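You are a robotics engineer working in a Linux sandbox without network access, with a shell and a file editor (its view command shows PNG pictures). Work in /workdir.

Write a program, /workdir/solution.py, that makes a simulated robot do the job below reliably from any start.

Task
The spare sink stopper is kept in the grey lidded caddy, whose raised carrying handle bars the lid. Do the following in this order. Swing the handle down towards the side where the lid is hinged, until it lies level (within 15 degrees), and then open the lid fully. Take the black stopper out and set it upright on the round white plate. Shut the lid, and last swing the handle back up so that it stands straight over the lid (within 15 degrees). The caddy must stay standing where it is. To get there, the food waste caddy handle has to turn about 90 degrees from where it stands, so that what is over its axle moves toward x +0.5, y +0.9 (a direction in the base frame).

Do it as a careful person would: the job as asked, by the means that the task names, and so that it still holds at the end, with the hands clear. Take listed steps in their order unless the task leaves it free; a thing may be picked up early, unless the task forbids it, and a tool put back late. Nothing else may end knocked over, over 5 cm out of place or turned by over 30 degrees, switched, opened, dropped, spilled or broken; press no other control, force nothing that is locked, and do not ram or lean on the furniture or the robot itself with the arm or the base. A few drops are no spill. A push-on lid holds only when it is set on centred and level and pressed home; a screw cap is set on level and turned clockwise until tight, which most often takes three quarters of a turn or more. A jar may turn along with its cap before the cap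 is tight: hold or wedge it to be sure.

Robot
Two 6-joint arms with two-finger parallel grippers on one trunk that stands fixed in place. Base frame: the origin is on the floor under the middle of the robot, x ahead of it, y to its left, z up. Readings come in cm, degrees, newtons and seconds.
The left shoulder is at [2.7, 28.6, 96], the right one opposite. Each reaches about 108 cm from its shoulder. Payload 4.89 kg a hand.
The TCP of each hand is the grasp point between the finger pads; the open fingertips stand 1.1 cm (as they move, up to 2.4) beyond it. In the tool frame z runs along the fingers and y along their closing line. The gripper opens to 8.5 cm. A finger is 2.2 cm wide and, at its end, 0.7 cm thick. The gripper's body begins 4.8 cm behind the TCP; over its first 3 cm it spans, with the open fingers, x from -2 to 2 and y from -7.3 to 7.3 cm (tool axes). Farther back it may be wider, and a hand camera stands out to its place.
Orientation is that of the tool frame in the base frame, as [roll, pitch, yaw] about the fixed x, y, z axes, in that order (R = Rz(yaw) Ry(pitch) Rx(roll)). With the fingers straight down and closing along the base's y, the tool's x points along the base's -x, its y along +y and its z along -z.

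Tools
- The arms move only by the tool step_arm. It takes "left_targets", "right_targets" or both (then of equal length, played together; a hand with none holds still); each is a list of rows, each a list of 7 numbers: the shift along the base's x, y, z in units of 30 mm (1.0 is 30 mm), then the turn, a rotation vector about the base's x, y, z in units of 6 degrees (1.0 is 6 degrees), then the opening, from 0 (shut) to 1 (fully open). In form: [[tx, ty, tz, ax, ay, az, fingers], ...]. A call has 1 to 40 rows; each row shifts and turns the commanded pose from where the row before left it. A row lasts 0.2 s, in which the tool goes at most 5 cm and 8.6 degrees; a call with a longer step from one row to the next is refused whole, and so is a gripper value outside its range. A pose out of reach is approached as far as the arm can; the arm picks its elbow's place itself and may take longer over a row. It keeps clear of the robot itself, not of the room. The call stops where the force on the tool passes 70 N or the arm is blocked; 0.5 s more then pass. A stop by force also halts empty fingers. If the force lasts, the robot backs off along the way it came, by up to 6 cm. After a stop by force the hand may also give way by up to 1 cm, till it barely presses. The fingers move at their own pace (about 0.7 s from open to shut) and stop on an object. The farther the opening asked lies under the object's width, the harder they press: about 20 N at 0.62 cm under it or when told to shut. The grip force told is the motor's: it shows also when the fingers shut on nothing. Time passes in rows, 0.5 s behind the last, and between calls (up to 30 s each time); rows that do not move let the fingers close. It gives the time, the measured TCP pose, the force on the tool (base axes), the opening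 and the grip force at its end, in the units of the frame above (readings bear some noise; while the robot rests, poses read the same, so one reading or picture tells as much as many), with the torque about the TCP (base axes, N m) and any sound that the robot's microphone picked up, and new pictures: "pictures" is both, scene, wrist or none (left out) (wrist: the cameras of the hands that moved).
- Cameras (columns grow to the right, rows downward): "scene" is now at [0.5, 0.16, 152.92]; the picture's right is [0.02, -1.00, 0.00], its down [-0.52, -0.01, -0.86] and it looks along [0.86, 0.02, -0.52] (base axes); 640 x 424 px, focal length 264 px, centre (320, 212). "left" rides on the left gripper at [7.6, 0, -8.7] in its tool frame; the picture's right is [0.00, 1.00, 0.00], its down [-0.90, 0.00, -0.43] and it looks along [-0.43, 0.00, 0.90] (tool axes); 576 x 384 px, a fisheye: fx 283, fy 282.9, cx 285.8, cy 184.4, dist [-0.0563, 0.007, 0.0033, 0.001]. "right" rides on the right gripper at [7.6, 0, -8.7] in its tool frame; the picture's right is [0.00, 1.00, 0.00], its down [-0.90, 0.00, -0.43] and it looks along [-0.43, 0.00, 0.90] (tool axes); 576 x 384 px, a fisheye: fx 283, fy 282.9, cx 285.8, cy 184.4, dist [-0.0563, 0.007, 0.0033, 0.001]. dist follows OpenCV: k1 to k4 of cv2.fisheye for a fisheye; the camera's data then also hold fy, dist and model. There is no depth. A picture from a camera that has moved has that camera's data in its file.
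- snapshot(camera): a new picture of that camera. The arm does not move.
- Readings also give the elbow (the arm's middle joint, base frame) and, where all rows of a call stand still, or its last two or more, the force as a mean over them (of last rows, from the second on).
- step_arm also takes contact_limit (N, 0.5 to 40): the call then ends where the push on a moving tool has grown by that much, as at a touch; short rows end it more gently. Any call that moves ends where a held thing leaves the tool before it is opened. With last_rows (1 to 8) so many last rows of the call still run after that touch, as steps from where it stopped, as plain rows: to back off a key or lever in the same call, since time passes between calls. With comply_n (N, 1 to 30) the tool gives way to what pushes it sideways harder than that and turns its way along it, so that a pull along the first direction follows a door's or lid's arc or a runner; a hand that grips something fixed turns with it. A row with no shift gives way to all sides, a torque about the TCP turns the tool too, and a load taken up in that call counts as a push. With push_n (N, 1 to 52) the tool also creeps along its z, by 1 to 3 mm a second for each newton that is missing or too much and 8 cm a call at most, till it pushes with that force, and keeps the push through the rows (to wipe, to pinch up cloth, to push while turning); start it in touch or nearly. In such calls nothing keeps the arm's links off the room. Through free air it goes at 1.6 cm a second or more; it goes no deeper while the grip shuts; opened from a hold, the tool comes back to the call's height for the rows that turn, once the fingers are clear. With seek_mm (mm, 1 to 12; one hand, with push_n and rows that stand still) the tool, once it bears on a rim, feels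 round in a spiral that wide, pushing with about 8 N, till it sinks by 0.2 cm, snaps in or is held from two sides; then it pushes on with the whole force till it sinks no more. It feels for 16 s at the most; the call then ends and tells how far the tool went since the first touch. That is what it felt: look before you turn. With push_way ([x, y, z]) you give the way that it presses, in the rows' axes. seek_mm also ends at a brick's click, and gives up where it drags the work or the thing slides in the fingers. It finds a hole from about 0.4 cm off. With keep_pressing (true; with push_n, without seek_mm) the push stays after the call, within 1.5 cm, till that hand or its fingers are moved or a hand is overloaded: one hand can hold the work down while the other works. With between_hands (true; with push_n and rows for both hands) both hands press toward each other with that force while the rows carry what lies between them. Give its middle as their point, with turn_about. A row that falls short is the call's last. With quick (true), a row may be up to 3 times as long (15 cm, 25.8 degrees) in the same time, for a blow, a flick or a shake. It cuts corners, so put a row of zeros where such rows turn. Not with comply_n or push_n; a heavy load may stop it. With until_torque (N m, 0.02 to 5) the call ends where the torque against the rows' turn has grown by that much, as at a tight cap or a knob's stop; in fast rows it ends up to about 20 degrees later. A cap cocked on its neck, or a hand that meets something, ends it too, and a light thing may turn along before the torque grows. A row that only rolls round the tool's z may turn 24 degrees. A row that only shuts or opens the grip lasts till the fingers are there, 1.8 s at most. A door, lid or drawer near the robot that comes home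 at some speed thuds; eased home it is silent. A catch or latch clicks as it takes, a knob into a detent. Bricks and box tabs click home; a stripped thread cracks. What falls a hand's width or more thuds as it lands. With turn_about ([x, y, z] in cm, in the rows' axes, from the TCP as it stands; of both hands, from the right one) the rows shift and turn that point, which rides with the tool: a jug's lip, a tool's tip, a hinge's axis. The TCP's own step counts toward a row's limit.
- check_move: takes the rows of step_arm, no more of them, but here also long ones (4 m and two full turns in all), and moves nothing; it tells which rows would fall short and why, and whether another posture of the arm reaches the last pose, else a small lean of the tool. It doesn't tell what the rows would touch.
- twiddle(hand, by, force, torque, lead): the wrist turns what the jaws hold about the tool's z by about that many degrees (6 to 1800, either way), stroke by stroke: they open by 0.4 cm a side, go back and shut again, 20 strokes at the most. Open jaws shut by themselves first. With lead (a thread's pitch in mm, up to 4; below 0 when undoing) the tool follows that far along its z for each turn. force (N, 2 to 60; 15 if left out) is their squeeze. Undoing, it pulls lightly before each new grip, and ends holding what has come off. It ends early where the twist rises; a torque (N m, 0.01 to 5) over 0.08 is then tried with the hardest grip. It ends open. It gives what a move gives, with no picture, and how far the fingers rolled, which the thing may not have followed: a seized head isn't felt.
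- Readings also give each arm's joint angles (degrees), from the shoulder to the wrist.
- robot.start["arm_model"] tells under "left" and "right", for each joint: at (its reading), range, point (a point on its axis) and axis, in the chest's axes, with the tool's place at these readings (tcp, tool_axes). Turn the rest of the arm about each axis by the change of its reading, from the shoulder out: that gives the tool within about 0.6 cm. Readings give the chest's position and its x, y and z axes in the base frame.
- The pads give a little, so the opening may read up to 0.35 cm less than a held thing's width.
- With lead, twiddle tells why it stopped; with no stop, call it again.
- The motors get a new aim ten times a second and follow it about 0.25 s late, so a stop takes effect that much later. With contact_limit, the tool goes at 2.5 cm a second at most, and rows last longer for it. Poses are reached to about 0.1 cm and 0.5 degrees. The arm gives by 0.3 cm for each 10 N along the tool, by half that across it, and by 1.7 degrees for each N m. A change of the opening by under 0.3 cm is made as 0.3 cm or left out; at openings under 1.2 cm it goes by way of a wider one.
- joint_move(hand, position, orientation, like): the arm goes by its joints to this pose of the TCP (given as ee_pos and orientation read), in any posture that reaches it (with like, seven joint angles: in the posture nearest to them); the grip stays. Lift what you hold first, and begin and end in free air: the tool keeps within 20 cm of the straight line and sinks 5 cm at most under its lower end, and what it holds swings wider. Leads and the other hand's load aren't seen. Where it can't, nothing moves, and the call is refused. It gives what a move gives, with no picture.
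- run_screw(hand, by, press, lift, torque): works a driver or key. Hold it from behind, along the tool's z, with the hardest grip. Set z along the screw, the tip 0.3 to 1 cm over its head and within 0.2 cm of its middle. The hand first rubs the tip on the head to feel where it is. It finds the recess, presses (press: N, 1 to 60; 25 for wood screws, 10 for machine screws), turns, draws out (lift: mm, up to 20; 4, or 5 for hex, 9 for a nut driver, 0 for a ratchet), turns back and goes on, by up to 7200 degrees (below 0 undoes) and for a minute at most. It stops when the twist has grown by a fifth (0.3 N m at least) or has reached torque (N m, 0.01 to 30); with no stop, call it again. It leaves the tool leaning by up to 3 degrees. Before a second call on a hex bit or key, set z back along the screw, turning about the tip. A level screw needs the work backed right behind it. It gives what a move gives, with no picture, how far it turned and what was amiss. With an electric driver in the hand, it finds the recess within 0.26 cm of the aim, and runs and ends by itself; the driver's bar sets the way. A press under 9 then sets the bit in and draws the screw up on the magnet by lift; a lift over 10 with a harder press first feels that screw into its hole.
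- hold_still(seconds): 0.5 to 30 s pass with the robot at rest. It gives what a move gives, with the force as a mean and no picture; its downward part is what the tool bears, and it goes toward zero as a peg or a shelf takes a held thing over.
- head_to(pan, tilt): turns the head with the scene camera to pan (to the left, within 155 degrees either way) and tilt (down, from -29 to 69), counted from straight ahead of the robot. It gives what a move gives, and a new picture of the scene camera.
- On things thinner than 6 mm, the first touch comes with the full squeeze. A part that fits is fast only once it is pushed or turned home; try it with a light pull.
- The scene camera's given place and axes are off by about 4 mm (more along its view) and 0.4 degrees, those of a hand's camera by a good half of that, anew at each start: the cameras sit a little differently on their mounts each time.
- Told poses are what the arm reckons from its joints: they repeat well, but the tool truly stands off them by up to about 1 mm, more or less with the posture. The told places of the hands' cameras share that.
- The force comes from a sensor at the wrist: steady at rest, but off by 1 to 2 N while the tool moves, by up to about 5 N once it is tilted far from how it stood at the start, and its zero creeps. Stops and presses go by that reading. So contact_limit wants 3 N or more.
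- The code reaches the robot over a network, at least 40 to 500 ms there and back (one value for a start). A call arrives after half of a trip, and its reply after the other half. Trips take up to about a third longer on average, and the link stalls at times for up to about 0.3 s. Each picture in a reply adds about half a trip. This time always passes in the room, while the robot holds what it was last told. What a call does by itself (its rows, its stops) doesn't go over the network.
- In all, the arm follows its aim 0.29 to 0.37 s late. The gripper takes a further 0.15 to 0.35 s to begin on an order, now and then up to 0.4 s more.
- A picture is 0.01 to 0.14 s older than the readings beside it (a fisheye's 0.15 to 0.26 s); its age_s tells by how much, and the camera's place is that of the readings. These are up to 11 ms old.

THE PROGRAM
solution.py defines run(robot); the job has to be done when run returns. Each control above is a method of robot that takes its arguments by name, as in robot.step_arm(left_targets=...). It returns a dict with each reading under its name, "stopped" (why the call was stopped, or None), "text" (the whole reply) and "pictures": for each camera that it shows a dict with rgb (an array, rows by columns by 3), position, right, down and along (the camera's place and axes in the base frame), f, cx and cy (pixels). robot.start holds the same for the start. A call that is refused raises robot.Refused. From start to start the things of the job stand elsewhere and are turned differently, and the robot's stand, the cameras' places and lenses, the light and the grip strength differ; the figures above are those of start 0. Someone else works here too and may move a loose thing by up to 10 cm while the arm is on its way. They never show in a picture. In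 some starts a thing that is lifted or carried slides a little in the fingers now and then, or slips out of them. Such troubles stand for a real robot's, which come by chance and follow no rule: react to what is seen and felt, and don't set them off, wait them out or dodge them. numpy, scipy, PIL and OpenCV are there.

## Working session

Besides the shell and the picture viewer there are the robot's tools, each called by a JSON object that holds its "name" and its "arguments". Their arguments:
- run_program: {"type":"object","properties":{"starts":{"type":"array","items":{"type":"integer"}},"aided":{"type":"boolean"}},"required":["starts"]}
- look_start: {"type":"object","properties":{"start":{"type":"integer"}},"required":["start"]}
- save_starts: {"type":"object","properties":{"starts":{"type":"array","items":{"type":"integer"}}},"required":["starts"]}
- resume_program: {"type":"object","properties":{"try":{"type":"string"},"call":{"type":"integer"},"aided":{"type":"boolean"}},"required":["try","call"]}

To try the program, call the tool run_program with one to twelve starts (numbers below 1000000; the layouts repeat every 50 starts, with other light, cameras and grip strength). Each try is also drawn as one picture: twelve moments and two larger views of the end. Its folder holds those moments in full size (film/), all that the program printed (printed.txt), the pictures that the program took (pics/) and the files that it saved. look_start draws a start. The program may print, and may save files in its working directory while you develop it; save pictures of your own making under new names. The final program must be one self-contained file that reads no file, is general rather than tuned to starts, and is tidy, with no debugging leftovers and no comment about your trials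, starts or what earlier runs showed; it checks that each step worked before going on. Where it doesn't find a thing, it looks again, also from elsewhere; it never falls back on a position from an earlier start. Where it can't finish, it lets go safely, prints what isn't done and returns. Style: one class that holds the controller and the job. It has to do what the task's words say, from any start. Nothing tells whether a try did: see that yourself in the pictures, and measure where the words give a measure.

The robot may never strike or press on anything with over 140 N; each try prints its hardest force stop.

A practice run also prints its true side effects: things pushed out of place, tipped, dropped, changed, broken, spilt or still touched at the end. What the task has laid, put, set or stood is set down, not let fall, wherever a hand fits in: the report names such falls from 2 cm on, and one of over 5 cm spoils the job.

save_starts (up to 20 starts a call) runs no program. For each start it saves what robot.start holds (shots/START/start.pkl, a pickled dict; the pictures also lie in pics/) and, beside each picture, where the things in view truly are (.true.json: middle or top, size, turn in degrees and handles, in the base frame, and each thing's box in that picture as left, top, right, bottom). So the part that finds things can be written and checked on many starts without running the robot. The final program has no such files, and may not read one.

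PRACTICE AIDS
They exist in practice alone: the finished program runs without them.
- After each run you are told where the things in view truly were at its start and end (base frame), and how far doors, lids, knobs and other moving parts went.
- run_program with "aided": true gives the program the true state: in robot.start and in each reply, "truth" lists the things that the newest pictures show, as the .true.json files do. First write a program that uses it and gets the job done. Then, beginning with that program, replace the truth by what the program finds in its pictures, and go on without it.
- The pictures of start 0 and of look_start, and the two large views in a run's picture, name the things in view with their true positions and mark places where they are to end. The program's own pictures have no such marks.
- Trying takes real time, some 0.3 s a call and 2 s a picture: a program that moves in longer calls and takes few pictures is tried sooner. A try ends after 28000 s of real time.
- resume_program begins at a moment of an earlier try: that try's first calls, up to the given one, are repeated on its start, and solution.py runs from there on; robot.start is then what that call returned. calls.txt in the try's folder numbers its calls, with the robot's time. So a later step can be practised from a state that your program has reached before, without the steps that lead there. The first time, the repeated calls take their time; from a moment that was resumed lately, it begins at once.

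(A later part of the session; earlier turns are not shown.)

{"name": "run_program", "arguments": {"starts": [16,19,20,21,23,24,25,26,27,28,29,31], "aided": true}}

```text
start 16: the program ran to its end; ended at 212 s after 74 calls; force stops 0; side effects: none; picture: runs/010_start16/film.png
truly, at the start (base frame, cm): food waste caddy handle middle [62.0, 10.0, 116.9], turned to 0.0 degrees (shut -94.0, open 94.0); food waste caddy lid middle [61.9, 9.9, 111.0], turned to -0.0 degrees (shut 0.0, open 108.0); side plate middle [46.0, -31.9, 92.5], turned -103.0 degrees
truly, at the end (base frame, cm): food waste caddy handle middle [62.1, 10.1, 116.9], turned to -1.2 degrees (shut -94.0, open 94.0); food waste caddy lid middle [61.9, 9.8, 111.0], turned to -0.0 degrees (shut 0.0, open 108.0); sink stopper middle [46.4, -31.8, 93.1], turned -65.0 degrees; side plate middle [46.0, -31.9, 92.5], turned -103.0 degrees; food waste caddy middle [61.9, 9.9, 100.9], turned -30.0 degrees
truly, parts that move: food waste caddy handle turns from -94 (shut) to 94 (open) degrees: 0 at the start, -94 to 0 on the way, -1.2 at the end; food waste caddy lid turns from 0 (shut) to 108 (open) degrees: -0 at the start, -0 to 108 on the way, -0 at the end; spray bottle trigger turns from 0 (shut) to 20 (open) degrees: -0 at the start, -0 to -0 on the way, -0 at the end; kettle lid turns from 0 (shut) to 82 (open) degrees: -0 at the start, -0 to -0 on the way, -0 at the end; kettle switch turns from 0 (shut) to 14 (open) degrees: 0 at the start, 0 to 0 on the way, 0 at the end

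start 19: the program ran to its end; ended at 185 s after 74 calls; force stops 0; side effects: none; picture: runs/010_start19/film.png
truly, at the start (base frame, cm): food waste caddy handle middle [57.0, 10.0, 116.9], turned to 0.0 degrees (shut -94.0, open 94.0); food waste caddy lid middle [57.0, 9.9, 111.0], turned to -0.0 degrees (shut 0.0, open 108.0); side plate middle [40.8, -24.1, 92.5], turned -166.0 degrees
truly, at the end (base frame, cm): food waste caddy handle middle [57.0, 10.0, 116.9], turned to -0.7 degrees (shut -94.0, open 94.0); food waste caddy lid middle [56.9, 9.9, 111.0], turned to -0.0 degrees (shut 0.0, open 108.0); sink stopper middle [40.9, -24.2, 93.1], turned -65.0 degrees; side plate middle [40.8, -24.1, 92.5], turned -166.0 degrees; food waste caddy middle [57.0, 9.9, 100.9], turned -29.0 degrees
truly, parts that move: food waste caddy handle turns from -94 (shut) to 94 (open) degrees: 0 at the start, -94 to 0 on the way, -0.7 at the end; food waste caddy lid turns from 0 (shut) to 108 (open) degrees: -0 at the start, -0 to 108 on the way, -0 at the end; spray bottle trigger turns from 0 (shut) to 20 (open) degrees: -0 at the start, -0 to -0 on the way, -0 at the end; kettle lid turns from 0 (shut) to 82 (open) degrees: -0 at the start, -0 to -0 on the way, -0 at the end; kettle switch turns from 0 (shut) to 14 (open) degrees: 0 at the start, 0 to 0 on the way, 0 at the end

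start 20: the program ran to its end; ended at 205 s after 74 calls; force stops 0; side effects: none; picture: runs/010_start20/film.png
truly, at the start (base frame, cm): food waste caddy handle middle [62.0, 5.0, 116.9], turned to 0.0 degrees (shut -94.0, open 94.0); food waste caddy lid middle [62.0, 4.9, 111.0], turned to -0.0 degrees (shut 0.0, open 108.0); side plate middle [47.3, -28.9, 92.5], turned -25.0 degrees
truly, at the end (base frame, cm): food waste caddy handle middle [62.0, 5.0, 116.9], turned to -0.6 degrees (shut -94.0, open 94.0); food waste caddy lid middle [61.9, 4.9, 111.0], turned to -0.0 degrees (shut 0.0, open 108.0); sink stopper middle [47.4, -29.1, 93.1], turned -65.0 degrees; side plate middle [47.3, -28.9, 92.5], turned -25.0 degrees; food waste caddy middle [62.0, 4.9, 100.9], turned -30.0 degrees
truly, parts that move: food waste caddy handle turns from -94 (shut) to 94 (open) degrees: 0 at the start, -94 to 0 on the way, -0.6 at the end; food waste caddy lid turns from 0 (shut) to 108 (open) degrees: -0 at the start, -0 to 108 on the way, -0 at the end; spray bottle trigger turns from 0 (shut) to 20 (open) degrees: -0 at the start, -0 to -0 on the way, -0 at the end; kettle lid turns from 0 (shut) to 82 (open) degrees: -0 at the start, -0 to -0 on the way, -0 at the end; kettle switch turns from 0 (shut) to 14 (open) degrees: 0 at the start, 0 to 0 on the way, 0 at the end

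start 21: the program ran to its end; ended at 209 s after 74 calls; force stops 0; side effects: none; picture: runs/010_start21/film.png
truly, at the start (base frame, cm): food waste caddy handle middle [62.0, 10.0, 116.9], turned to 0.0 degrees (shut -94.0, open 94.0); food waste caddy lid middle [62.0, 9.9, 111.0], turned to -0.0 degrees (shut 0.0, open 108.0); side plate middle [52.2, -34.1, 92.5], turned -4.0 degrees
truly, at the end (base frame, cm): food waste caddy handle middle [61.9, 9.8, 116.9], turned to 1.0 degrees (shut -94.0, open 94.0); food waste caddy lid middle [61.9, 9.9, 111.0], turned to -0.0 degrees (shut 0.0, open 108.0); sink stopper middle [52.1, -34.0, 93.1], turned -65.0 degrees; side plate middle [52.2, -34.1, 92.5], turned -4.0 degrees; food waste caddy middle [62.0, 10.0, 100.9], turned -30.0 degrees
truly, parts that move: food waste caddy handle turns from -94 (shut) to 94 (open) degrees: 0 at the start, -94 to 1 on the way, 1 at the end; food waste caddy lid turns from 0 (shut) to 108 (open) degrees: -0 at the start, -0 to 108 on the way, -0 at the end; spray bottle trigger turns from 0 (shut) to 20 (open) degrees: -0 at the start, -0 to -0 on the way, -0 at the end; kettle lid turns from 0 (shut) to 82 (open) degrees: -0 at the start, -0 to -0 on the way, -0 at the end; kettle switch turns from 0 (shut) to 14 (open) degrees: 0 at the start, 0 to 0 on the way, 0 at the end

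start 23: the program ran to its end; ended at 192 s after 74 calls; force stops 0; side effects: none; picture: runs/010_start23/film.png
truly, at the start (base frame, cm): food waste caddy handle middle [67.0, 10.0, 116.9], turned to 0.0 degrees (shut -94.0, open 94.0); food waste caddy lid middle [66.9, 9.9, 111.0], turned to -0.0 degrees (shut 0.0, open 108.0); side plate middle [54.3, -25.3, 92.5], turned 124.0 degrees
truly, at the end (base frame, cm): food waste caddy handle middle [67.0, 10.0, 116.9], turned to -1.0 degrees (shut -94.0, open 94.0); food waste caddy lid middle [66.9, 9.8, 111.0], turned to -0.0 degrees (shut 0.0, open 108.0); sink stopper middle [54.4, -24.8, 93.1], turned -65.0 degrees; side plate middle [54.3, -25.3, 92.5], turned 124.0 degrees; food waste caddy middle [66.9, 9.9, 100.9], turned -29.0 degrees
truly, parts that move: food waste caddy handle turns from -94 (shut) to 94 (open) degrees: 0 at the start, -94 to 0 on the way, -1 at the end; food waste caddy lid turns from 0 (shut) to 108 (open) degrees: -0 at the start, -0 to 108 on the way, -0 at the end; spray bottle trigger turns from 0 (shut) to 20 (open) degrees: -0 at the start, -0 to -0 on the way, -0 at the end; kettle lid turns from 0 (shut) to 82 (open) degrees: -0 at the start, -0 to -0 on the way, -0 at the end; kettle switch turns from 0 (shut) to 14 (open) degrees: 0 at the start, 0 to 0 on the way, 0 at the end

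start 24: the program ran to its end; ended at 183 s after 74 calls; force stops 0; side effects: none; picture: runs/010_start24/film.png
truly, at the start (base frame, cm): food waste caddy handle middle [57.0, 15.0, 116.9], turned to 0.0 degrees (shut -94.0, open 94.0); food waste caddy lid middle [57.0, 14.9, 111.0], turned to -0.0 degrees (shut 0.0, open 108.0); side plate middle [43.1, -22.1, 92.5], turned 12.0 degrees
truly, at the end (base frame, cm): food waste caddy handle middle [57.0, 15.1, 116.9], turned to -1.0 degrees (shut -94.0, open 94.0); food waste caddy lid middle [56.9, 14.8, 111.0], turned to -0.0 degrees (shut 0.0, open 108.0); sink stopper middle [43.0, -22.4, 93.1], turned -65.0 degrees; side plate middle [43.1, -22.1, 92.5], turned 12.0 degrees; food waste caddy middle [56.9, 14.9, 100.9], turned -30.0 degrees
truly, parts that move: food waste caddy handle turns from -94 (shut) to 94 (open) degrees: 0 at the start, -94 to 0 on the way, -1 at the end; food waste caddy lid turns from 0 (shut) to 108 (open) degrees: -0 at the start, -0 to 108 on the way, -0 at the end; spray bottle trigger turns from 0 (shut) to 20 (open) degrees: -0 at the start, -0 to -0 on the way, -0 at the end; kettle lid turns from 0 (shut) to 82 (open) degrees: -0 at the start, -0 to -0 on the way, -0 at the end; kettle switch turns from 0 (shut) to 14 (open) degrees: 0 at the start, 0 to 0 on the way, 0 at the end

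start 25: the program ran to its end; ended at 180 s after 74 calls; force stops 0; side effects: none; picture: runs/010_start25/film.png
truly, at the start (base frame, cm): food waste caddy handle middle [62.0, 5.0, 116.9], turned to 0.0 degrees (shut -94.0, open 94.0); food waste caddy lid middle [62.0, 4.9, 111.0], turned to -0.0 degrees (shut 0.0, open 108.0); side plate middle [68.1, -24.5, 92.5], turned -94.0 degrees
truly, at the end (base frame, cm): food waste caddy handle middle [62.0, 5.1, 116.9], turned to -1.0 degrees (shut -94.0, open 94.0); food waste caddy lid middle [61.9, 4.9, 111.0], turned to -0.0 degrees (shut 0.0, open 108.0); sink stopper middle [68.0, -24.5, 93.1], turned -65.0 degrees; side plate middle [68.1, -24.5, 92.5], turned -94.0 degrees; food waste caddy middle [61.9, 4.9, 100.9], turned -30.0 degrees
truly, parts that move: food waste caddy handle turns from -94 (shut) to 94 (open) degrees: 0 at the start, -94 to 0 on the way, -1 at the end; food waste caddy lid turns from 0 (shut) to 108 (open) degrees: -0 at the start, -0 to 108 on the way, -0 at the end; spray bottle trigger turns from 0 (shut) to 20 (open) degrees: -0 at the start, -0 to -0 on the way, -0 at the end; kettle lid turns from 0 (shut) to 82 (open) degrees: -0 at the start, -0 to -0 on the way, -0 at the end; kettle switch turns from 0 (shut) to 14 (open) degrees: 0 at the start, 0 to 0 on the way, 0 at the end

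start 26: the program ran to its end; ended at 185 s after 74 calls; force stops 0; side effects: none; picture: runs/010_start26/film.png
truly, at the start (base frame, cm): food waste caddy handle middle [62.0, 10.0, 116.9], turned to 0.0 degrees (shut -94.0, open 94.0); food waste caddy lid middle [62.0, 9.9, 111.0], turned to -0.0 degrees (shut 0.0, open 108.0); side plate middle [46.6, -27.4, 92.5], turned -45.0 degrees
truly, at the end (base frame, cm): food waste caddy handle middle [62.0, 10.0, 116.9], turned to -1.0 degrees (shut -94.0, open 94.0); food waste caddy lid middle [61.9, 9.8, 111.0], turned to -0.0 degrees (shut 0.0, open 108.0); sink stopper middle [47.2, -27.3, 93.1], turned -65.0 degrees; side plate middle [46.6, -27.4, 92.5], turned -45.0 degrees; food waste caddy middle [62.0, 9.9, 100.9], turned -30.0 degrees
truly, parts that move: food waste caddy handle turns from -94 (shut) to 94 (open) degrees: 0 at the start, -94 to 0 on the way, -1 at the end; food waste caddy lid turns from 0 (shut) to 108 (open) degrees: -0 at the start, -0 to 108 on the way, -0 at the end; spray bottle trigger turns from 0 (shut) to 20 (open) degrees: -0 at the start, -0 to -0 on the way, -0 at the end; kettle lid turns from 0 (shut) to 82 (open) degrees: -0 at the start, -0 to -0 on the way, -0 at the end; kettle switch turns from 0 (shut) to 14 (open) degrees: 0 at the start, 0 to 0 on the way, 0 at the end

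start 27: the program ran to its end; ended at 193 s after 74 calls; force stops 0; side effects: none; picture: runs/010_start27/film.png
truly, at the start (base frame, cm): food waste caddy handle middle [67.0, 5.0, 116.9], turned to 0.0 degrees (shut -94.0, open 94.0); food waste caddy lid middle [67.0, 4.9, 111.0], turned to -0.0 degrees (shut 0.0, open 108.0); side plate middle [52.8, -34.0, 92.5], turned -7.0 degrees
truly, at the end (base frame, cm): food waste caddy handle middle [67.0, 4.9, 116.9], turned to -0.0 degrees (shut -94.0, open 94.0); food waste caddy lid middle [66.9, 4.8, 111.0], turned to -0.0 degrees (shut 0.0, open 108.0); sink stopper middle [53.4, -33.5, 93.1], turned -65.0 degrees; side plate middle [52.8, -34.0, 92.5], turned -7.0 degrees; food waste caddy middle [67.0, 4.9, 100.9], turned -30.0 degrees
truly, parts that move: food waste caddy handle turns from -94 (shut) to 94 (open) degrees: 0 at the start, -94 to 0 on the way, -0 at the end; food waste caddy lid turns from 0 (shut) to 108 (open) degrees: -0 at the start, -0 to 108 on the way, -0 at the end; spray bottle trigger turns from 0 (shut) to 20 (open) degrees: -0 at the start, -0 to -0 on the way, -0 at the end; kettle lid turns from 0 (shut) to 82 (open) degrees: -0 at the start, -0 to -0 on the way, -0 at the end; kettle switch turns from 0 (shut) to 14 (open) degrees: 0 at the start, 0 to 0 on the way, 0 at the end
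#58 ['heard: thud']

start 28: the program ran to its end; ended at 190 s after 74 calls; force stops 0; side effects: none; picture: runs/010_start28/film.png
truly, at the start (base frame, cm): food waste caddy handle middle [62.0, 5.0, 116.9], turned to 0.0 degrees (shut -94.0, open 94.0); food waste caddy lid middle [62.0, 4.9, 111.0], turned to -0.0 degrees (shut 0.0, open 108.0); side plate middle [59.9, -29.0, 92.5], turned 4.0 degrees
truly, at the end (base frame, cm): food waste caddy handle middle [62.0, 5.1, 116.9], turned to -0.9 degrees (shut -94.0, open 94.0); food waste caddy lid middle [61.9, 4.8, 111.0], turned to -0.0 degrees (shut 0.0, open 108.0); sink stopper middle [60.3, -28.8, 93.1], turned -65.0 degrees; side plate middle [59.9, -29.0, 92.5], turned 4.0 degrees; food waste caddy middle [61.9, 4.9, 100.9], turned -30.0 degrees
truly, parts that move: food waste caddy handle turns from -94 (shut) to 94 (open) degrees: 0 at the start, -94 to 0 on the way, -0.9 at the end; food waste caddy lid turns from 0 (shut) to 108 (open) degrees: -0 at the start, -0 to 108 on the way, -0 at the end; spray bottle trigger turns from 0 (shut) to 20 (open) degrees: -0 at the start, -0 to -0 on the way, -0 at the end; kettle lid turns from 0 (shut) to 82 (open) degrees: -0 at the start, -0 to -0 on the way, -0 at the end; kettle switch turns from 0 (shut) to 14 (open) degrees: 0 at the start, 0 to 0 on the way, 0 at the end

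start 29: the program ran to its end; ended at 179 s after 74 calls; force stops 0; side effects: none; picture: runs/010_start29/film.png
truly, at the start (base frame, cm): food waste caddy handle middle [62.0, 10.0, 116.9], turned to 0.0 degrees (shut -94.0, open 94.0); food waste caddy lid middle [62.0, 9.9, 111.0], turned to -0.0 degrees (shut 0.0, open 108.0); side plate middle [47.9, -29.4, 92.5], turned -40.0 degrees
truly, at the end (base frame, cm): food waste caddy handle middle [62.0, 10.0, 116.9], turned to -0.7 degrees (shut -94.0, open 94.0); food waste caddy lid middle [61.9, 9.8, 111.0], turned to -0.0 degrees (shut 0.0, open 108.0); sink stopper middle [47.8, -29.3, 93.1], turned -65.0 degrees; side plate middle [47.9, -29.4, 92.5], turned -40.0 degrees; food waste caddy middle [62.0, 9.9, 100.9], turned -30.0 degrees
truly, parts that move: food waste caddy handle turns from -94 (shut) to 94 (open) degrees: 0 at the start, -94 to 0 on the way, -0.7 at the end; food waste caddy lid turns from 0 (shut) to 108 (open) degrees: -0 at the start, -0 to 108 on the way, -0 at the end; spray bottle trigger turns from 0 (shut) to 20 (open) degrees: -0 at the start, -0 to -0 on the way, -0 at the end; kettle lid turns from 0 (shut) to 82 (open) degrees: -0 at the start, -0 to -0 on the way, -0 at the end; kettle switch turns from 0 (shut) to 14 (open) degrees: 0 at the start, 0 to 0 on the way, 0 at the end

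start 31: the program ran to its end; ended at 198 s after 74 calls; force stops 0; side effects: none; picture: runs/010_start31/film.png
truly, at the start (base frame, cm): food waste caddy handle middle [62.0, 15.0, 116.9], turned to 0.0 degrees (shut -94.0, open 94.0); food waste caddy lid middle [61.9, 14.9, 111.0], turned to -0.0 degrees (shut 0.0, open 108.0); side plate middle [47.3, -22.5, 92.5], turned -160.0 degrees
truly, at the end (base frame, cm): food waste caddy handle middle [62.0, 15.0, 116.9], turned to -0.5 degrees (shut -94.0, open 94.0); food waste caddy lid middle [61.9, 14.9, 111.0], turned to -0.0 degrees (shut 0.0, open 108.0); sink stopper middle [47.6, -22.7, 93.1], turned -65.0 degrees; side plate middle [47.3, -22.5, 92.5], turned -160.0 degrees; food waste caddy middle [62.0, 14.9, 100.9], turned -30.0 degrees
truly, parts that move: food waste caddy handle turns from -94 (shut) to 94 (open) degrees: 0 at the start, -94 to 0 on the way, -0.5 at the end; food waste caddy lid turns from 0 (shut) to 108 (open) degrees: -0 at the start, -0 to 108 on the way, -0 at the end; spray bottle trigger turns from 0 (shut) to 20 (open) degrees: -0 at the start, -0 to -0 on the way, -0 at the end; kettle lid turns from 0 (shut) to 82 (open) degrees: -0 at the start, -0 to -0 on the way, -0 at the end; kettle switch turns from 0 (shut) to 14 (open) degrees: 0 at the start, 0 to 0 on the way, 0 at the end
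```

```bash
cd /workdir; wc job.py dev.py; cat job.py
```

```text
  784  4229 37669 job.py
   52   184  2678 dev.py
  836  4413 40347 total
"""Moves the sink stopper from the lidded caddy to the plate and closes the caddy again.

The left hand swings the handle and the lid between loosely closed fingers; the right hand
carries the stopper by its fin. Lengths are in cm and angles in degrees. The caddy's frame has
its origin on the counter under the handle's axle, x along the axle, y towards the lid's hinge
and z up.
"""
from types import SimpleNamespace

import cv2
import numpy as np
from scipy.spatial import ConvexHull
from scipy.spatial.transform import Rotation

X, Y, Z = np.eye(3)
TRIES = 4

# The robot.
HANDS = ("left", "right")
FULL_OPENING = 8.5
FINGERTIP = 2.4
RIGHT_SHOULDER = np.array([2.7, -28.6, 96.0])
CAMERA_PLACE = np.array([7.6, 0.0, -8.7])
CAMERA_AXES = np.array([[0, 1, 0], [-0.9035, 0, -0.4286], [-0.4286, 0, 0.9035]])
FINGERS_DOWN = np.diag([-1.0, 1.0, -1.0])
AZIMUTHS = range(-100, 6, 5)
EASY_AZIMUTH = -65

# The part of the counter that is searched, and the way that the handle has to swing.
COUNTER_MIDDLE = np.array([60.0, 0.0, 91.5])
COUNTER_HALF = (28, 50)
SWING = (0.5, 0.9)

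# The caddy's estimate: its place, three angles, and how the left camera is off on its mount.
PLACE, YAW, HANDLE, LID, MOUNT = slice(0, 3), 3, 4, 5, slice(6, 12)
PIVOTS = {HANDLE: np.array([0, 0, 16.0]), LID: np.array([0, 9.55, 18.9])}
TRAVEL = {HANDLE: (-94, 94), LID: (0, 108)}
HANDLE_RADIUS = 12.7
RIM_HEIGHT = 18.9
CARRY_HEIGHT = 23.5

# Where a hand's camera stands and what it looks at, in the caddy's frame.
VIEWPOINTS = {
    "front": ((-10, -16, 43.5), (1, 2, 19.5)),
    "rear": ((-17, 11, 43.5), (2, -1, 19.5)),
    "side": ((-22, 4, 43.5), (0, 3, 17.5)),
    "top": ((-8, -11, 42.5), (1, 0, 19.5)),
    "wide": ((-32, -4, 42.5), (0, 4, 22.5)),
    "aside": ((8, -44, 40.5), (0, 0, 18.5)),
}

# The least scores at which a thing counts as seen.
CADDY_FOUND, CADDY_FITS, PLATE_FOUND, STOPPER_FOUND, FIN_FOUND = 0.25, 0.55, 0.3, 0.48, 0.035


def turn(axis, angle):
    axis = np.asarray(axis, float)
    return Rotation.from_rotvec(axis / np.linalg.norm(axis) * np.radians(angle)).as_matrix()


def box(xs, ys, zs):
    return np.array([(x, y, z) for x in xs for y in ys for z in zs], float)


def directions(angles):
    angles = np.radians(angles)
    return np.stack([np.cos(angles), np.sin(angles), 0 * angles], -1)


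def rounded(half_x, half_y, radius, *heights):
    """Corner points of a level rounded rectangle at each of the heights."""
    arc = radius * directions(np.linspace(0, 90, 6)) + [half_x - radius, half_y - radius, 0]
    return np.vstack([arc * [x, y, 0] + z * Z for x, y, z in box((1, -1), (1, -1), heights)])


def outside_rounded(points, half_x, half_y, radius):
    """Level distance of points outside a rounded rectangle; negative within it."""
    x, y = np.abs(points[:, 0]) - half_x + radius, np.abs(points[:, 1]) - half_y + radius
    return np.hypot(np.maximum(x, 0), np.maximum(y, 0)) + np.minimum(np.maximum(x, y), 0) - radius


def grid(half_x, half_y, step):
    xs, ys = (np.arange(-round(h / step), round(h / step) + 1) * step for h in (half_x, half_y))
    return box(xs, ys, (0,))


def gap(a, b):
    return float(np.linalg.norm(a[:2] - b[:2]))


class CaddyJob:
    """The arms' controller, the vision and the job. A step that goes wrong raises RuntimeError."""

    def __init__(self, robot):
        self.robot = robot
        self.reading = robot.start
        self.opening = dict.fromkeys(HANDS, FULL_OPENING)
        self.parts = self.caddy_parts()
        self.caddy = np.zeros(12)
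        self.covariance = None
        self.plate = None
        self.stopper = None
        self.carry_tilt = None

    # ------------------------------------------------------------------ arms

    def pose(self, hand):
        axes = Rotation.from_euler("xyz", self.reading[hand + "_orientation"], degrees=True)
        return np.array(self.reading[hand + "_ee_pos"], float), axes.as_matrix()

    def fingertip(self, hand):
        place, axes = self.pose(hand)
        return place + FINGERTIP * axes[:, 2]

    def step(self, hand, poses, opening=None, pace=3.0, **options):
        """Leads the hand through the poses at up to `pace` cm a row; tells if it was stopped."""
        if opening is not None:
            self.opening[hand] = opening
        rows = []
        place, axes = self.pose(hand)
        for next_place, next_axes in poses:
            shift = next_place - place
            twist = Rotation.from_matrix(next_axes @ axes.T).as_rotvec(degrees=True)
            count = int(max(np.linalg.norm(shift) / pace, np.linalg.norm(twist) / 7)) + 1
            row = np.r_[shift / count / 3, twist / count / 6, self.opening[hand] / FULL_OPENING]
            rows += [row.tolist()] * count
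            place, axes = next_place, next_axes
        for first in range(0, len(rows), 40):
            targets = {hand + "_targets": rows[first:first + 40]}
            self.reading = self.robot.step_arm(**targets, **options)
            if self.reading["stopped"]:
                return True
        return False

    def move(self, hand, poses, opening=None, pace=3.0, **options):
        """Like step, but the hand has to arrive."""
        if self.step(hand, poses, opening, pace, **options):
            raise RuntimeError(f"the {hand} arm was stopped: {self.reading['stopped']}")
        if np.linalg.norm(self.pose(hand)[0] - poses[-1][0]) > 1.5:
            raise RuntimeError(f"the {hand} arm fell short")

    def grip(self, hand, opening):
        self.opening[hand] = opening
        rows = [[0, 0, 0, 0, 0, 0, opening / FULL_OPENING]] * 5
        self.reading = self.robot.step_arm(**{hand + "_targets": rows})

    def rise(self, hand, height):
        """Lifts the hand straight up until it is `height` over the counter."""
        place, axes = self.pose(hand)
        if self.height(place) < height:
            self.move(hand, [(place + (height - self.height(place)) * Z, axes)])

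    def holding(self):
        return self.opening["right"] == 0 and self.reading["right_grip_width"] > 0.2

    @staticmethod
    def hand_blocks(opening):
        """Convex blocks, in tool axes, that cover the gripper in a picture."""
        tip = np.interp(opening, [3, 5, 8.5], [FINGERTIP, 2.1, 1.1])
        inner = opening / 2 - 0.2
        palm = np.r_[box((-2, 2), (-3, 3), (-4.8,)), box((-4, 4), (-4.5, 4.5), (-8, -30))]
        pad = np.r_[box((-1.3, 1.3), (inner, inner + 1.2), (tip + 0.2,)),
                    box((-1.4, 1.4), (inner, inner + 2.0), (tip - 4,))]
        link = np.r_[box((-1.9, 1.9), (inner, inner + 3.4), (tip - 4,)),
                     box((-2.1, 2.1), (0.5, 7.3), (-7,))]
        return [palm, pad, link, pad * [1, -1, 1], link * [1, -1, 1]]

    # ---------------------------------------------------------------- pictures

    def view(self, camera, picture):
        """A picture with its camera's data, grey and with the hands blanked out as NaN."""
        view = SimpleNamespace(
            eye=np.array(picture["position"], float),
            axes=np.array([picture["right"], picture["down"], picture["along"]], float),
            focal=np.array([picture["f"], picture.get("fy", picture["f"])]),
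            centre=np.array([picture["cx"], picture["cy"]]),
            lens=picture["dist"] if picture.get("model") == "fisheye" else None,
            grey=cv2.GaussianBlur(np.asarray(picture["rgb"], np.float32).mean(2), (0, 0), 1.0))
        hidden = (view.grey < 12).astype(np.uint8)
        for hand in HANDS:
            place, axes = self.pose(hand)
            blocks = self.hand_blocks(self.reading[hand + "_grip_width"])
            if hand == "right" and self.holding():
                blocks.append(rounded(5, 4, 3.9, 2, 4))
            for block in blocks:
                points = block @ axes.T + place
                ahead = (points - view.eye) @ view.axes[2] > 1
                if ahead.all() or hand == camera and ahead.any():
                    pixels = np.clip(self.project(view, points[ahead]), -3000, 3000)
                    cv2.fillConvexPoly(hidden, cv2.convexHull(pixels.astype(np.int32)), 1)
        view.grey[cv2.dilate(hidden, np.ones((7, 7), np.uint8)) > 0] = np.nan
        return view

    def look(self, camera):
        return self.view(camera, self.robot.snapshot(camera=camera)["pictures"][camera])

    def look_around(self):
        """Yields sets of views of the counter, with the head turned another way for each."""
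        for pan in (0, -30, 30):
            self.reading = self.robot.head_to(pan=pan, tilt=38)
            yield [self.look(camera) for camera in ("scene", *HANDS)]

    @staticmethod
    def project(view, points):
        local = (points - view.eye) @ view.axes.T
        if view.lens is None:
            scale = 1 / np.maximum(local[..., 2], 1e-3)
        else:
            radius = np.hypot(local[..., 0], local[..., 1]) + 1e-9
            angle = np.arctan2(radius, local[..., 2])
            scale = angle * np.polyval([*view.lens[::-1], 1], angle ** 2) / radius
        return local[..., :2] * scale[..., None] * view.focal + view.centre

    def brightness(self, view, points):
        pixels = np.clip(self.project(view, points), -9, 9999).astype(np.float32)
        grey = cv2.remap(view.grey, pixels.reshape(-1, *pixels.shape[-2:]), None, cv2.INTER_LINEAR,
                         borderMode=cv2.BORDER_CONSTANT, borderValue=np.nan)
        return grey.reshape(points.shape[:-1])

    def contrast(self, view, points, across, full):
        """How much brighter it gets across the points, as a share of `full` and capped at 1."""
        outer, inner = (self.brightness(view, points + side * across) for side in (1, -1))
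        return np.clip(2 * (outer - inner) / (outer + inner) / full, -1, 1)

    @staticmethod
    def visible_mean(scores):
        """The mean over what is in view; it counts for less where much is hidden."""
        seen = np.isfinite(scores).sum(-1)
        return np.nansum(scores, -1) / np.maximum(seen, 0.6 * scores.shape[-1])

    # ------------------------------------------------------- the caddy's model

    @staticmethod
    def caddy_parts():
        """The caddy as convex solids, the walls last."""
        def solid(points, joint=None):
            hull = ConvexHull(points)
            face, corner = np.nonzero(hull.neighbors > np.arange(len(hull.neighbors))[:, None])
            ends = np.stack([hull.simplices[face, (corner + k) % 3] for k in (1, 2)], 1)
            return SimpleNamespace(
                joint=joint, middle=points.mean(0), planes=hull.equations,
                edges=points[ends], edge_faces=np.c_[face, hull.neighbors[face, corner]])

        axle = PIVOTS[HANDLE]
        leg = rounded(0.22, 0.7, 0.2, 0, 11.2) + axle
        bar = rounded(0.22, 0.7, 0.2, -10.4, 10.4)[:, ::-1] + axle + HANDLE_RADIUS * Z
        lid = np.r_[rounded(10.97, 9.66, 4, RIM_HEIGHT, 19.7), rounded(10.57, 9.26, 3.6, 20.1)]
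        tab = rounded(3.55, 1, 0.4, RIM_HEIGHT, 19.55) - 9.35 * Y
        flange = rounded(10.85, 9.58, 4.1, 17.7, RIM_HEIGHT - 0.02)
        walls = np.r_[rounded(8.3, 7.2, 3.2, 0), rounded(10.4, 9, 3.6, 17.7)]
        return [solid(lid, LID), solid(tab, LID), solid(bar, HANDLE), solid(leg + 11.8 * X, HANDLE),
                solid(leg - 11.8 * X, HANDLE), solid(flange), solid(walls)]

    @staticmethod
    def frame(caddy, joint=None):
        """Origin and axes of the caddy's body, or of its handle or lid."""
        axes = turn(Z, caddy[YAW])
        if joint is None:
            return caddy[PLACE], axes
        swing = turn(X, -caddy[joint])
        return caddy[PLACE] + axes @ (PIVOTS[joint] - swing @ PIVOTS[joint]), axes @ swing

    def in_base(self, place, axes=np.eye(3)):
        origin, caddy_axes = self.frame(self.caddy)
        return origin + caddy_axes @ place, caddy_axes @ axes

    def in_caddy(self, points):
        origin, axes = self.frame(self.caddy)
        return (np.atleast_2d(points) - origin) @ axes

    def height(self, point):
        return point[2] - self.caddy[PLACE][2]

    @staticmethod
    def silhouette(part, eye, spacing):
        """Points along a solid's outline as seen from `eye`, and their outward normals."""
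        facing = (part.planes @ np.r_[eye, 1] > 0)[part.edge_faces]
        edges = part.edges[facing[:, 0] != facing[:, 1]]
        runs = edges[:, 1] - edges[:, 0]
        lengths = np.linalg.norm(runs, axis=1)
        reached = np.cumsum(lengths)
        marks = np.arange(spacing / 2, reached[-1], spacing)
        on = np.searchsorted(reached, marks)
        points = edges[on, 1] - runs[on] * ((reached[on] - marks) / lengths[on])[:, None]
        normals = np.cross(runs[on], points - eye)
        normals *= np.sign(np.sum(normals * (points - part.middle), 1))[:, None]
        return points, normals / np.linalg.norm(normals, axis=1, keepdims=True)

    @staticmethod
    def entry(part, eye, points):
        """Where the sight lines enter a solid: 1 is at the points, infinity is a miss."""
        rate = (points - eye) @ part.planes[:, :3].T
        crossing = -(part.planes @ np.r_[eye, 1]) / np.where(np.abs(rate) < 1e-9, 1e-9, rate)
        enter = np.where(rate < 0, crossing, 0).max(1)
        leave = np.where(rate >= 0, crossing, np.inf).min(1)
        return np.where(enter < leave, enter, np.inf)

    def outline(self, caddy, eye, spacing=0.5):
        """The edges that should show darker on their inside: points, normals and their joints.

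        Seen steeply from above the walls shine as pale as the counter, and their foot is always
        lost in its shadow.
        """
        frames = [self.frame(caddy, part.joint) for part in self.parts]
        pale = self.parts[-1] if gap(eye, caddy) < 0.65 * (eye[2] - caddy[2]) else None
        pieces = []
        for part, (origin, axes) in zip(self.parts, frames):
            if part is pale:
                continue
            points, normals = self.silhouette(part, (eye - origin) @ axes, spacing)
            shows = points[:, 2] > 2
            points, normals = points @ axes.T + origin, normals @ axes.T
            for other, (at, turned) in zip(self.parts, frames):
                if other is not part:
                    met = self.entry(other, (eye - at) @ turned, (points + 0.03 * normals - at) @ turned)
                    stands_out = other is pale or part.joint == HANDLE != other.joint
                    shows &= met > 1 if stands_out else np.isinf(met)
            pieces.append((points[shows], normals[shows], np.full(shows.sum(), part.joint or YAW)))
        return [np.concatenate(column) for column in zip(*pieces)]

    # -------------------------------------------------------- finding the caddy

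    @staticmethod
    def remounted(view, caddy):
        """The left camera's view, corrected for how the camera sits on its mount."""
        shift, twist = caddy[MOUNT].reshape(2, 3) @ view.axes
        axes = view.axes @ Rotation.from_rotvec(twist, degrees=True).as_matrix().T
< truncated lines 332-470 >
...s[scores.argmax()]
        return centre if scores.max() > least else None

    def plate_score(self, view, centres):
        """A faint, clean edge all round the rim, with nothing busy inside."""
        out = directions(np.arange(0, 360, 7.5))
        along = np.cross(Z, out)
        edge = self.contrast(view, centres + 9.9 * out, -0.5 * out, 0.06)
        ragged = np.abs(self.contrast(view, centres + 9.9 * out, 0.5 * along, 0.12))
        busy = np.abs(self.contrast(view, centres + 7.4 * out, out + along, 0.4))
        return np.maximum(edge, -0.4 * edge) - ragged - np.nan_to_num(busy)

    def stopper_score(self, view, centres):
        """A dark ring, brighter both outside and on the dome within."""
        out = directions(np.arange(0, 360, 9))
        outer = self.contrast(view, centres + 4.6 * out, 0.35 * out, 0.15)
        inner = self.contrast(view, centres + 3.8 * out + 0.3 * Z, -0.35 * out, 0.15)
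        return (np.maximum(outer, -0.5) + np.maximum(inner, -0.5)) / 2

    def spot_plate(self, views, around, half=(13, 13)):
        """Updates the plate's place if it is seen; tells whether it was."""
        centre = self.find_round(self.plate_score, views, around, half, 0.8, 1.9, PLATE_FOUND)
        if centre is not None:
            self.plate = centre
        return centre is not None

    def spot_stopper(self, view, around, half):
        """Updates the stopper's place and its fin's direction if it is seen lying upright."""
        centre = self.find_round(self.stopper_score, [view], around, (half, half), 0.4, 0.8, STOPPER_FOUND)
        if centre is None:
            return False
        angles = np.arange(0, 180, 3)
        along = directions(angles)[:, None, None]
        marks = np.linspace(-1.2, 1.2, 25)
        patch = along * marks[::2, None, None] + np.cross(Z, along) * marks[:, None]
        grey = np.log(self.brightness(view, centre + 1.3 * Z + patch))
        ridge = np.median(2 * grey[..., 3:-3] - grey[..., 6:] - grey[..., :-6], axis=1)
        strength = np.nan_to_num(np.sqrt(np.mean(ridge ** 2, 1)))
        if strength.max() < FIN_FOUND:
            return False
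        self.stopper = SimpleNamespace(place=centre, fin=angles[strength.argmax()])
        return True

    # ---------------------------------------------------------- handle and lid

    def handle_pose(self, angle, back=0.0):
        """Fingers astride the near end of the crossbar, lagging so that they clear the lid."""
        lag = np.sign(angle) * np.interp(abs(angle), [0, 45, 75, 94], [0, 5, 20, 35])
        axes = turn(X, lag - angle) @ turn(Y, -30) @ FINGERS_DOWN
        bar = PIVOTS[HANDLE] + turn(X, -angle) @ [-10.4, 0, HANDLE_RADIUS]
        return self.in_base(bar - (0.8 + back) * axes[:, 2], axes)

    def lid_pose(self, angle, back=0.0, hook=0.1):
        """The lower finger's corner under the tab, and farther in once the lid clears the rim."""
        axes = turn(X, max(angle - 12, 0) / 10 - angle) @ turn(Z, -60) @ turn(X, -98)
        depth = np.interp(angle, [4.5, 7], [hook, 1.3]) - back
        corner = PIVOTS[LID] + turn(X, -angle) @ [0.5, depth - 19.35, 0]
        return self.in_base(corner - axes @ [-1.1, 1.5, FINGERTIP], axes)

    def swing_handle(self, goal):
        start = np.clip(self.caddy[HANDLE], -92, 92)

        def opening(angle):
            return np.interp(abs(angle), [45, 75], [4.2, 3.2])

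        def waiting(angle):
            place, axes = self.handle_pose(angle, 7)
            return [(place + 8 * abs(np.sin(np.radians(angle))) * Z, axes), (place, axes)]

        self.move("left", waiting(start), opening(start))
        self.check_unmoved()
        self.expect(HANDLE, goal)
        self.move("left", [self.handle_pose(start)], contact_limit=10)
        self.grip("left", 2.2)
        self.move("left", [self.handle_pose(angle) for angle in np.linspace(start, goal, 20)])
        self.grip("left", opening(goal))
        self.move("left", waiting(goal + 2)[::-1], pace=1.5)
        self.rise("left", 30)

    def swing_lid(self, goal):
        """The lid rides on the lower finger, which comes and goes 2.5 degrees under it."""
        start = np.clip(self.caddy[LID], *TRAVEL[LID]) - 2.5

        def waiting(angle):
            if angle > 45:
                return [self.lid_pose(angle, 6)]
            place, axes = self.lid_pose(angle, 5)
            return [(place + 5 * Z, axes), self.lid_pose(angle, 3)]

        arc = np.r_[np.arange(-2, 8, 0.5), np.arange(8, 104, 4), np.arange(104, 108, 1)]
        arc = arc[arc > start] if goal > start else arc[arc < start][::-1]
        self.move("left", waiting(start), 3.0)
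        self.check_unmoved()
        self.expect(LID, goal)
        self.move("left", [self.lid_pose(start)], contact_limit=10)
        hook = 0.1 if goal > start else -0.1
        self.move("left", [self.lid_pose(angle, hook=hook) for angle in (*arc, goal - 2.5)], pace=1.6)
        self.move("left", waiting(goal - 2.5)[::-1], pace=1.5)

    # ------------------------------------------------------------- the stopper

    def down_pose(self, point, height, azimuth=EASY_AZIMUTH, tilt=8, roll=0):
        """The right fingertips over a point. High up the wrist leans back, to stay in reach."""
        tip = np.r_[point[:2], self.caddy[PLACE][2] + height]
        lean = np.interp(height, [10.5, 15.5, CARRY_HEIGHT], [0, 5, 14])
        axes = turn(Z, azimuth + 180) @ FINGERS_DOWN @ turn(Y, tilt) @ turn(X, roll)
        axes = turn(np.cross(Z, RIGHT_SHOULDER - tip), lean) @ axes
        return tip - FINGERTIP * axes[:, 2], axes

    def within_caddy(self, point):
        return outside_rounded(self.in_caddy(point), 10, 9, 3.5)[0] < 0

    def room(self, point, *attitude):
        """How far the knuckles, the wrist and the camera stay from the caddy's walls at a point."""
        corners = np.r_[box((-1.9, 1.9), (-5.5, 5.5), (-4.5,)), box((-1.9, 1.9), (-6.8, 6.8), (-7,)),
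                        box((-5.9,), (-3, 3), (-7.9, -12.3)), box((8.8,), (-1.8, 1.8), (-8,)),
                        box((10,), (-1.8, 1.8), (-10.5,))]
        place, axes = self.down_pose(point, 1.3, *attitude)
        corners = self.in_caddy(corners @ axes.T + place)
        if self.within_caddy(point):
            flare = corners[:, 2] / 17.7
            return -outside_rounded(corners, 8 + 2.2 * flare, 7 + 1.8 * flare, 3).max()
        return outside_rounded(corners, 12.5, 11, 4).min()

    def best_attitude(self, point, azimuth, tilts, rolls):
        """Azimuth, tilt and roll of the hand: clear of the caddy, and near the azimuth wished."""
        def cost(attitude):
            askew = (attitude[0] - azimuth + 90) % 180 - 90
            cramped = max(1.2 - self.room(point, *attitude), 0)
            return 2 * cramped + (askew / 40) ** 2 + abs(attitude[1] - 6) / 30 + abs(attitude[2]) / 12

        return min(box(AZIMUTHS, tilts, rolls), key=cost)

    def find_stopper(self):
        """Looks where it was last known to be, then in the caddy, on the way, and on the plate."""
        caddy = self.caddy[PLACE]
        places = [caddy, (caddy + self.plate) / 2, self.plate, self.plate + 15 * X, self.plate - 15 * Y]
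        if self.stopper is not None:
            places.insert(0, self.stopper.place)
        for place in places:
            self.rise("right", CARRY_HEIGHT + FINGERTIP)
            self.move("right", [self.down_pose(place, CARRY_HEIGHT)], 4.0)
            if self.spot_stopper(self.look("right"), place, 20):
                return
        raise RuntimeError("the stopper is not seen lying upright anywhere")

    def take_stopper(self):
        """Goes down in stages, looking each time, feels for the dome and pinches the fin."""
        self.find_stopper()
        height = CARRY_HEIGHT
        for lower in (15.5, 10.5, 10.5, 10.5):
            aim = self.stopper.place
            attitude = self.best_attitude(aim, self.stopper.fin, range(-4, 17, 2), range(-12, 13, 4))
            way = [self.down_pose(aim, h, *attitude) for h in (height, lower)]
            self.move("right", way, 3.0, pace=2)
            height = lower
            if not self.spot_stopper(self.look("right"), aim, 11):
                raise RuntimeError("the stopper is no longer seen")
            if height < 11 and gap(aim, self.stopper.place) < 0.8:
                break
        aim = self.stopper.place
        self.move("right", [self.down_pose(aim, 3.5, *attitude)], contact_limit=6)
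        self.step("right", [self.down_pose(aim, 0.4, *attitude)], pace=0.3, contact_limit=4)
        self.grip("right", 0)
        if not self.holding():
            raise RuntimeError("the fingers missed the stopper's fin")
        self.carry_tilt = attitude[1]
        heights = (10.5, 15.5, CARRY_HEIGHT) if self.within_caddy(aim) else (10.5,)
        self.carry([self.down_pose(aim, h, *attitude) for h in heights])

    def carry(self, poses):
        stopped = self.step("right", poses, pace=2)
        self.stopper.place = self.fingertip("right")
        if not self.holding():
            raise RuntimeError("the stopper slipped out of the fingers")
        if stopped:
            raise RuntimeError(f"the right arm was stopped: {self.reading['stopped']}")

    def over_plate(self):
        """Brings the stopper low over the plate, wherever that is seen to be by then."""
        for _ in range(2 * TRIES):
            aim, tip, way = self.plate, self.fingertip("right"), []
            attitude = self.best_attitude(aim, EASY_AZIMUTH, (self.carry_tilt,), (0,))
            if self.within_caddy(tip):
                beside = tip + (aim - tip) * min(21 / gap(aim, tip), 1)
                way.append(self.down_pose(beside, CARRY_HEIGHT, *attitude))
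            self.carry(way + [self.down_pose(aim, 10.5, *attitude)])
            if self.spot_plate([self.look("right")], aim):
                if gap(aim, self.plate) < 1.5:
                    return attitude
            else:
                self.carry([self.down_pose(aim, CARRY_HEIGHT, *attitude)])
                self.find_plate([self.look("right")])
        raise RuntimeError("the hand does not get over the plate")

    def find_plate(self, views):
        if not self.spot_plate(views, COUNTER_MIDDLE, COUNTER_HALF):
            if not any(self.spot_plate(more, COUNTER_MIDDLE, COUNTER_HALF) for more in self.look_around()):
                raise RuntimeError("the plate is not seen")

    def set_down(self):
        """Lowers what the right hand holds until it bears on something, and lets go."""
        place, axes = self.pose("right")
        floor = place - self.height(self.fingertip("right")) * Z
        if not self.step("right", [(floor + 4.5 * Z, axes)], contact_limit=6):
            self.step("right", [(floor + 0.4 * Z, axes)], pace=0.3, contact_limit=4)
        self.grip("right", 2.5)
        self.stopper.place = self.fingertip("right")

    def fetch_stopper(self):
        self.move("left", [self.in_base([-29, 10, 40.5], turn(Y, -25) @ FINGERS_DOWN)])
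        self.take_stopper()
        attitude = self.over_plate()
        self.carry([self.down_pose(self.plate, 8, *attitude)])
        self.set_down()

    # ----------------------------------------------------------------- checks

    def handle_at(self, angle):
        self.survey("side")
        return abs(self.caddy[HANDLE] - angle) < 8

    def lid_open(self):
        self.survey("wide")
        return self.caddy[LID] > TRAVEL[LID][1] - 3

    def lid_shut(self):
        self.survey("top")
        self.survey("side")
        return self.caddy[LID] < 2

    def stopper_on_plate(self):
        if self.stopper is None or self.within_caddy(self.stopper.place):
            return False
        self.rise("right", 17)
        self.move("right", [self.down_pose(self.plate, 15.5)], FULL_OPENING)
        view = self.look("right")
        return (self.spot_plate([view], self.plate) and self.spot_stopper(view, self.plate, 12)
                and gap(self.stopper.place, self.plate) < 2.5)

    # ---------------------------------------------------------------- the job

    def park_right(self):
        self.rise("right", CARRY_HEIGHT + FINGERTIP)
        self.move("right", [self.viewpoint("aside")], FULL_OPENING)

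    def locate(self):
        """Finds the caddy and the plate, and measures the caddy from close by."""
        views = [self.view(*item) for item in self.robot.start["pictures"].items()]
        if not self.find_caddy(views) and not any(map(self.find_caddy, self.look_around())):
            raise RuntimeError("the caddy is not seen")
        self.find_plate(views)
        self.park_right()
        for name in ("front", "rear", "side"):
            self.survey(name)

    def lower_handle(self):
        self.swing_handle(90)

    def open_lid(self):
        self.survey("top" if self.caddy[LID] < 45 else "wide")
        self.swing_lid(TRAVEL[LID][1])

    def shut_lid(self):
        self.park_right()
        self.survey("wide")
        self.swing_lid(0)

    def raise_handle(self):
        self.swing_handle(-2)

    def let_go(self):
        """Sets down what is held and draws both hands back from what they are near."""
        try:
            if self.holding():
                self.set_down()
            if self.opening["right"] == 0:
                self.grip("right", 2.5)
            self.rise("right", 13)
            if self.opening["left"] < FULL_OPENING:
                self.grip("left", max(self.opening["left"], 3.0))
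                place, axes = self.pose("left")
                self.move("left", [(place - 6 * axes[:, 2], axes)], pace=1.5)
                self.rise("left", 33)
        except (RuntimeError, self.robot.Refused) as trouble:
            print("Could not draw back:", trouble)

    def achieve(self, action, check):
        """Tries a step until its check bears it out."""
        for _ in range(TRIES):
            try:
                action()
            except (RuntimeError, self.robot.Refused) as trouble:
                print("Setback:", trouble)
                self.let_go()
            if check():
                return
        raise RuntimeError(f"it did not work in {TRIES} tries")

    def run(self):
        steps = [
            ("swing the handle down", self.lower_handle, lambda: self.handle_at(90)),
            ("open the lid", self.open_lid, self.lid_open),
            ("set the stopper on the plate", self.fetch_stopper, self.stopper_on_plate),
            ("shut the lid", self.shut_lid, self.lid_shut),
            ("swing the handle up", self.raise_handle, lambda: self.handle_at(0)),
        ]
        try:
            self.locate()
            while steps:
                self.achieve(*steps[0][1:])
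                print("Done:", steps.pop(0)[0])
        except (RuntimeError, self.robot.Refused) as trouble:
            self.let_go()
            print(f"Giving up, as {trouble}. Not done:", "; ".join(step[0] for step in steps))


def run(robot):
    CaddyJob(robot).run()
```

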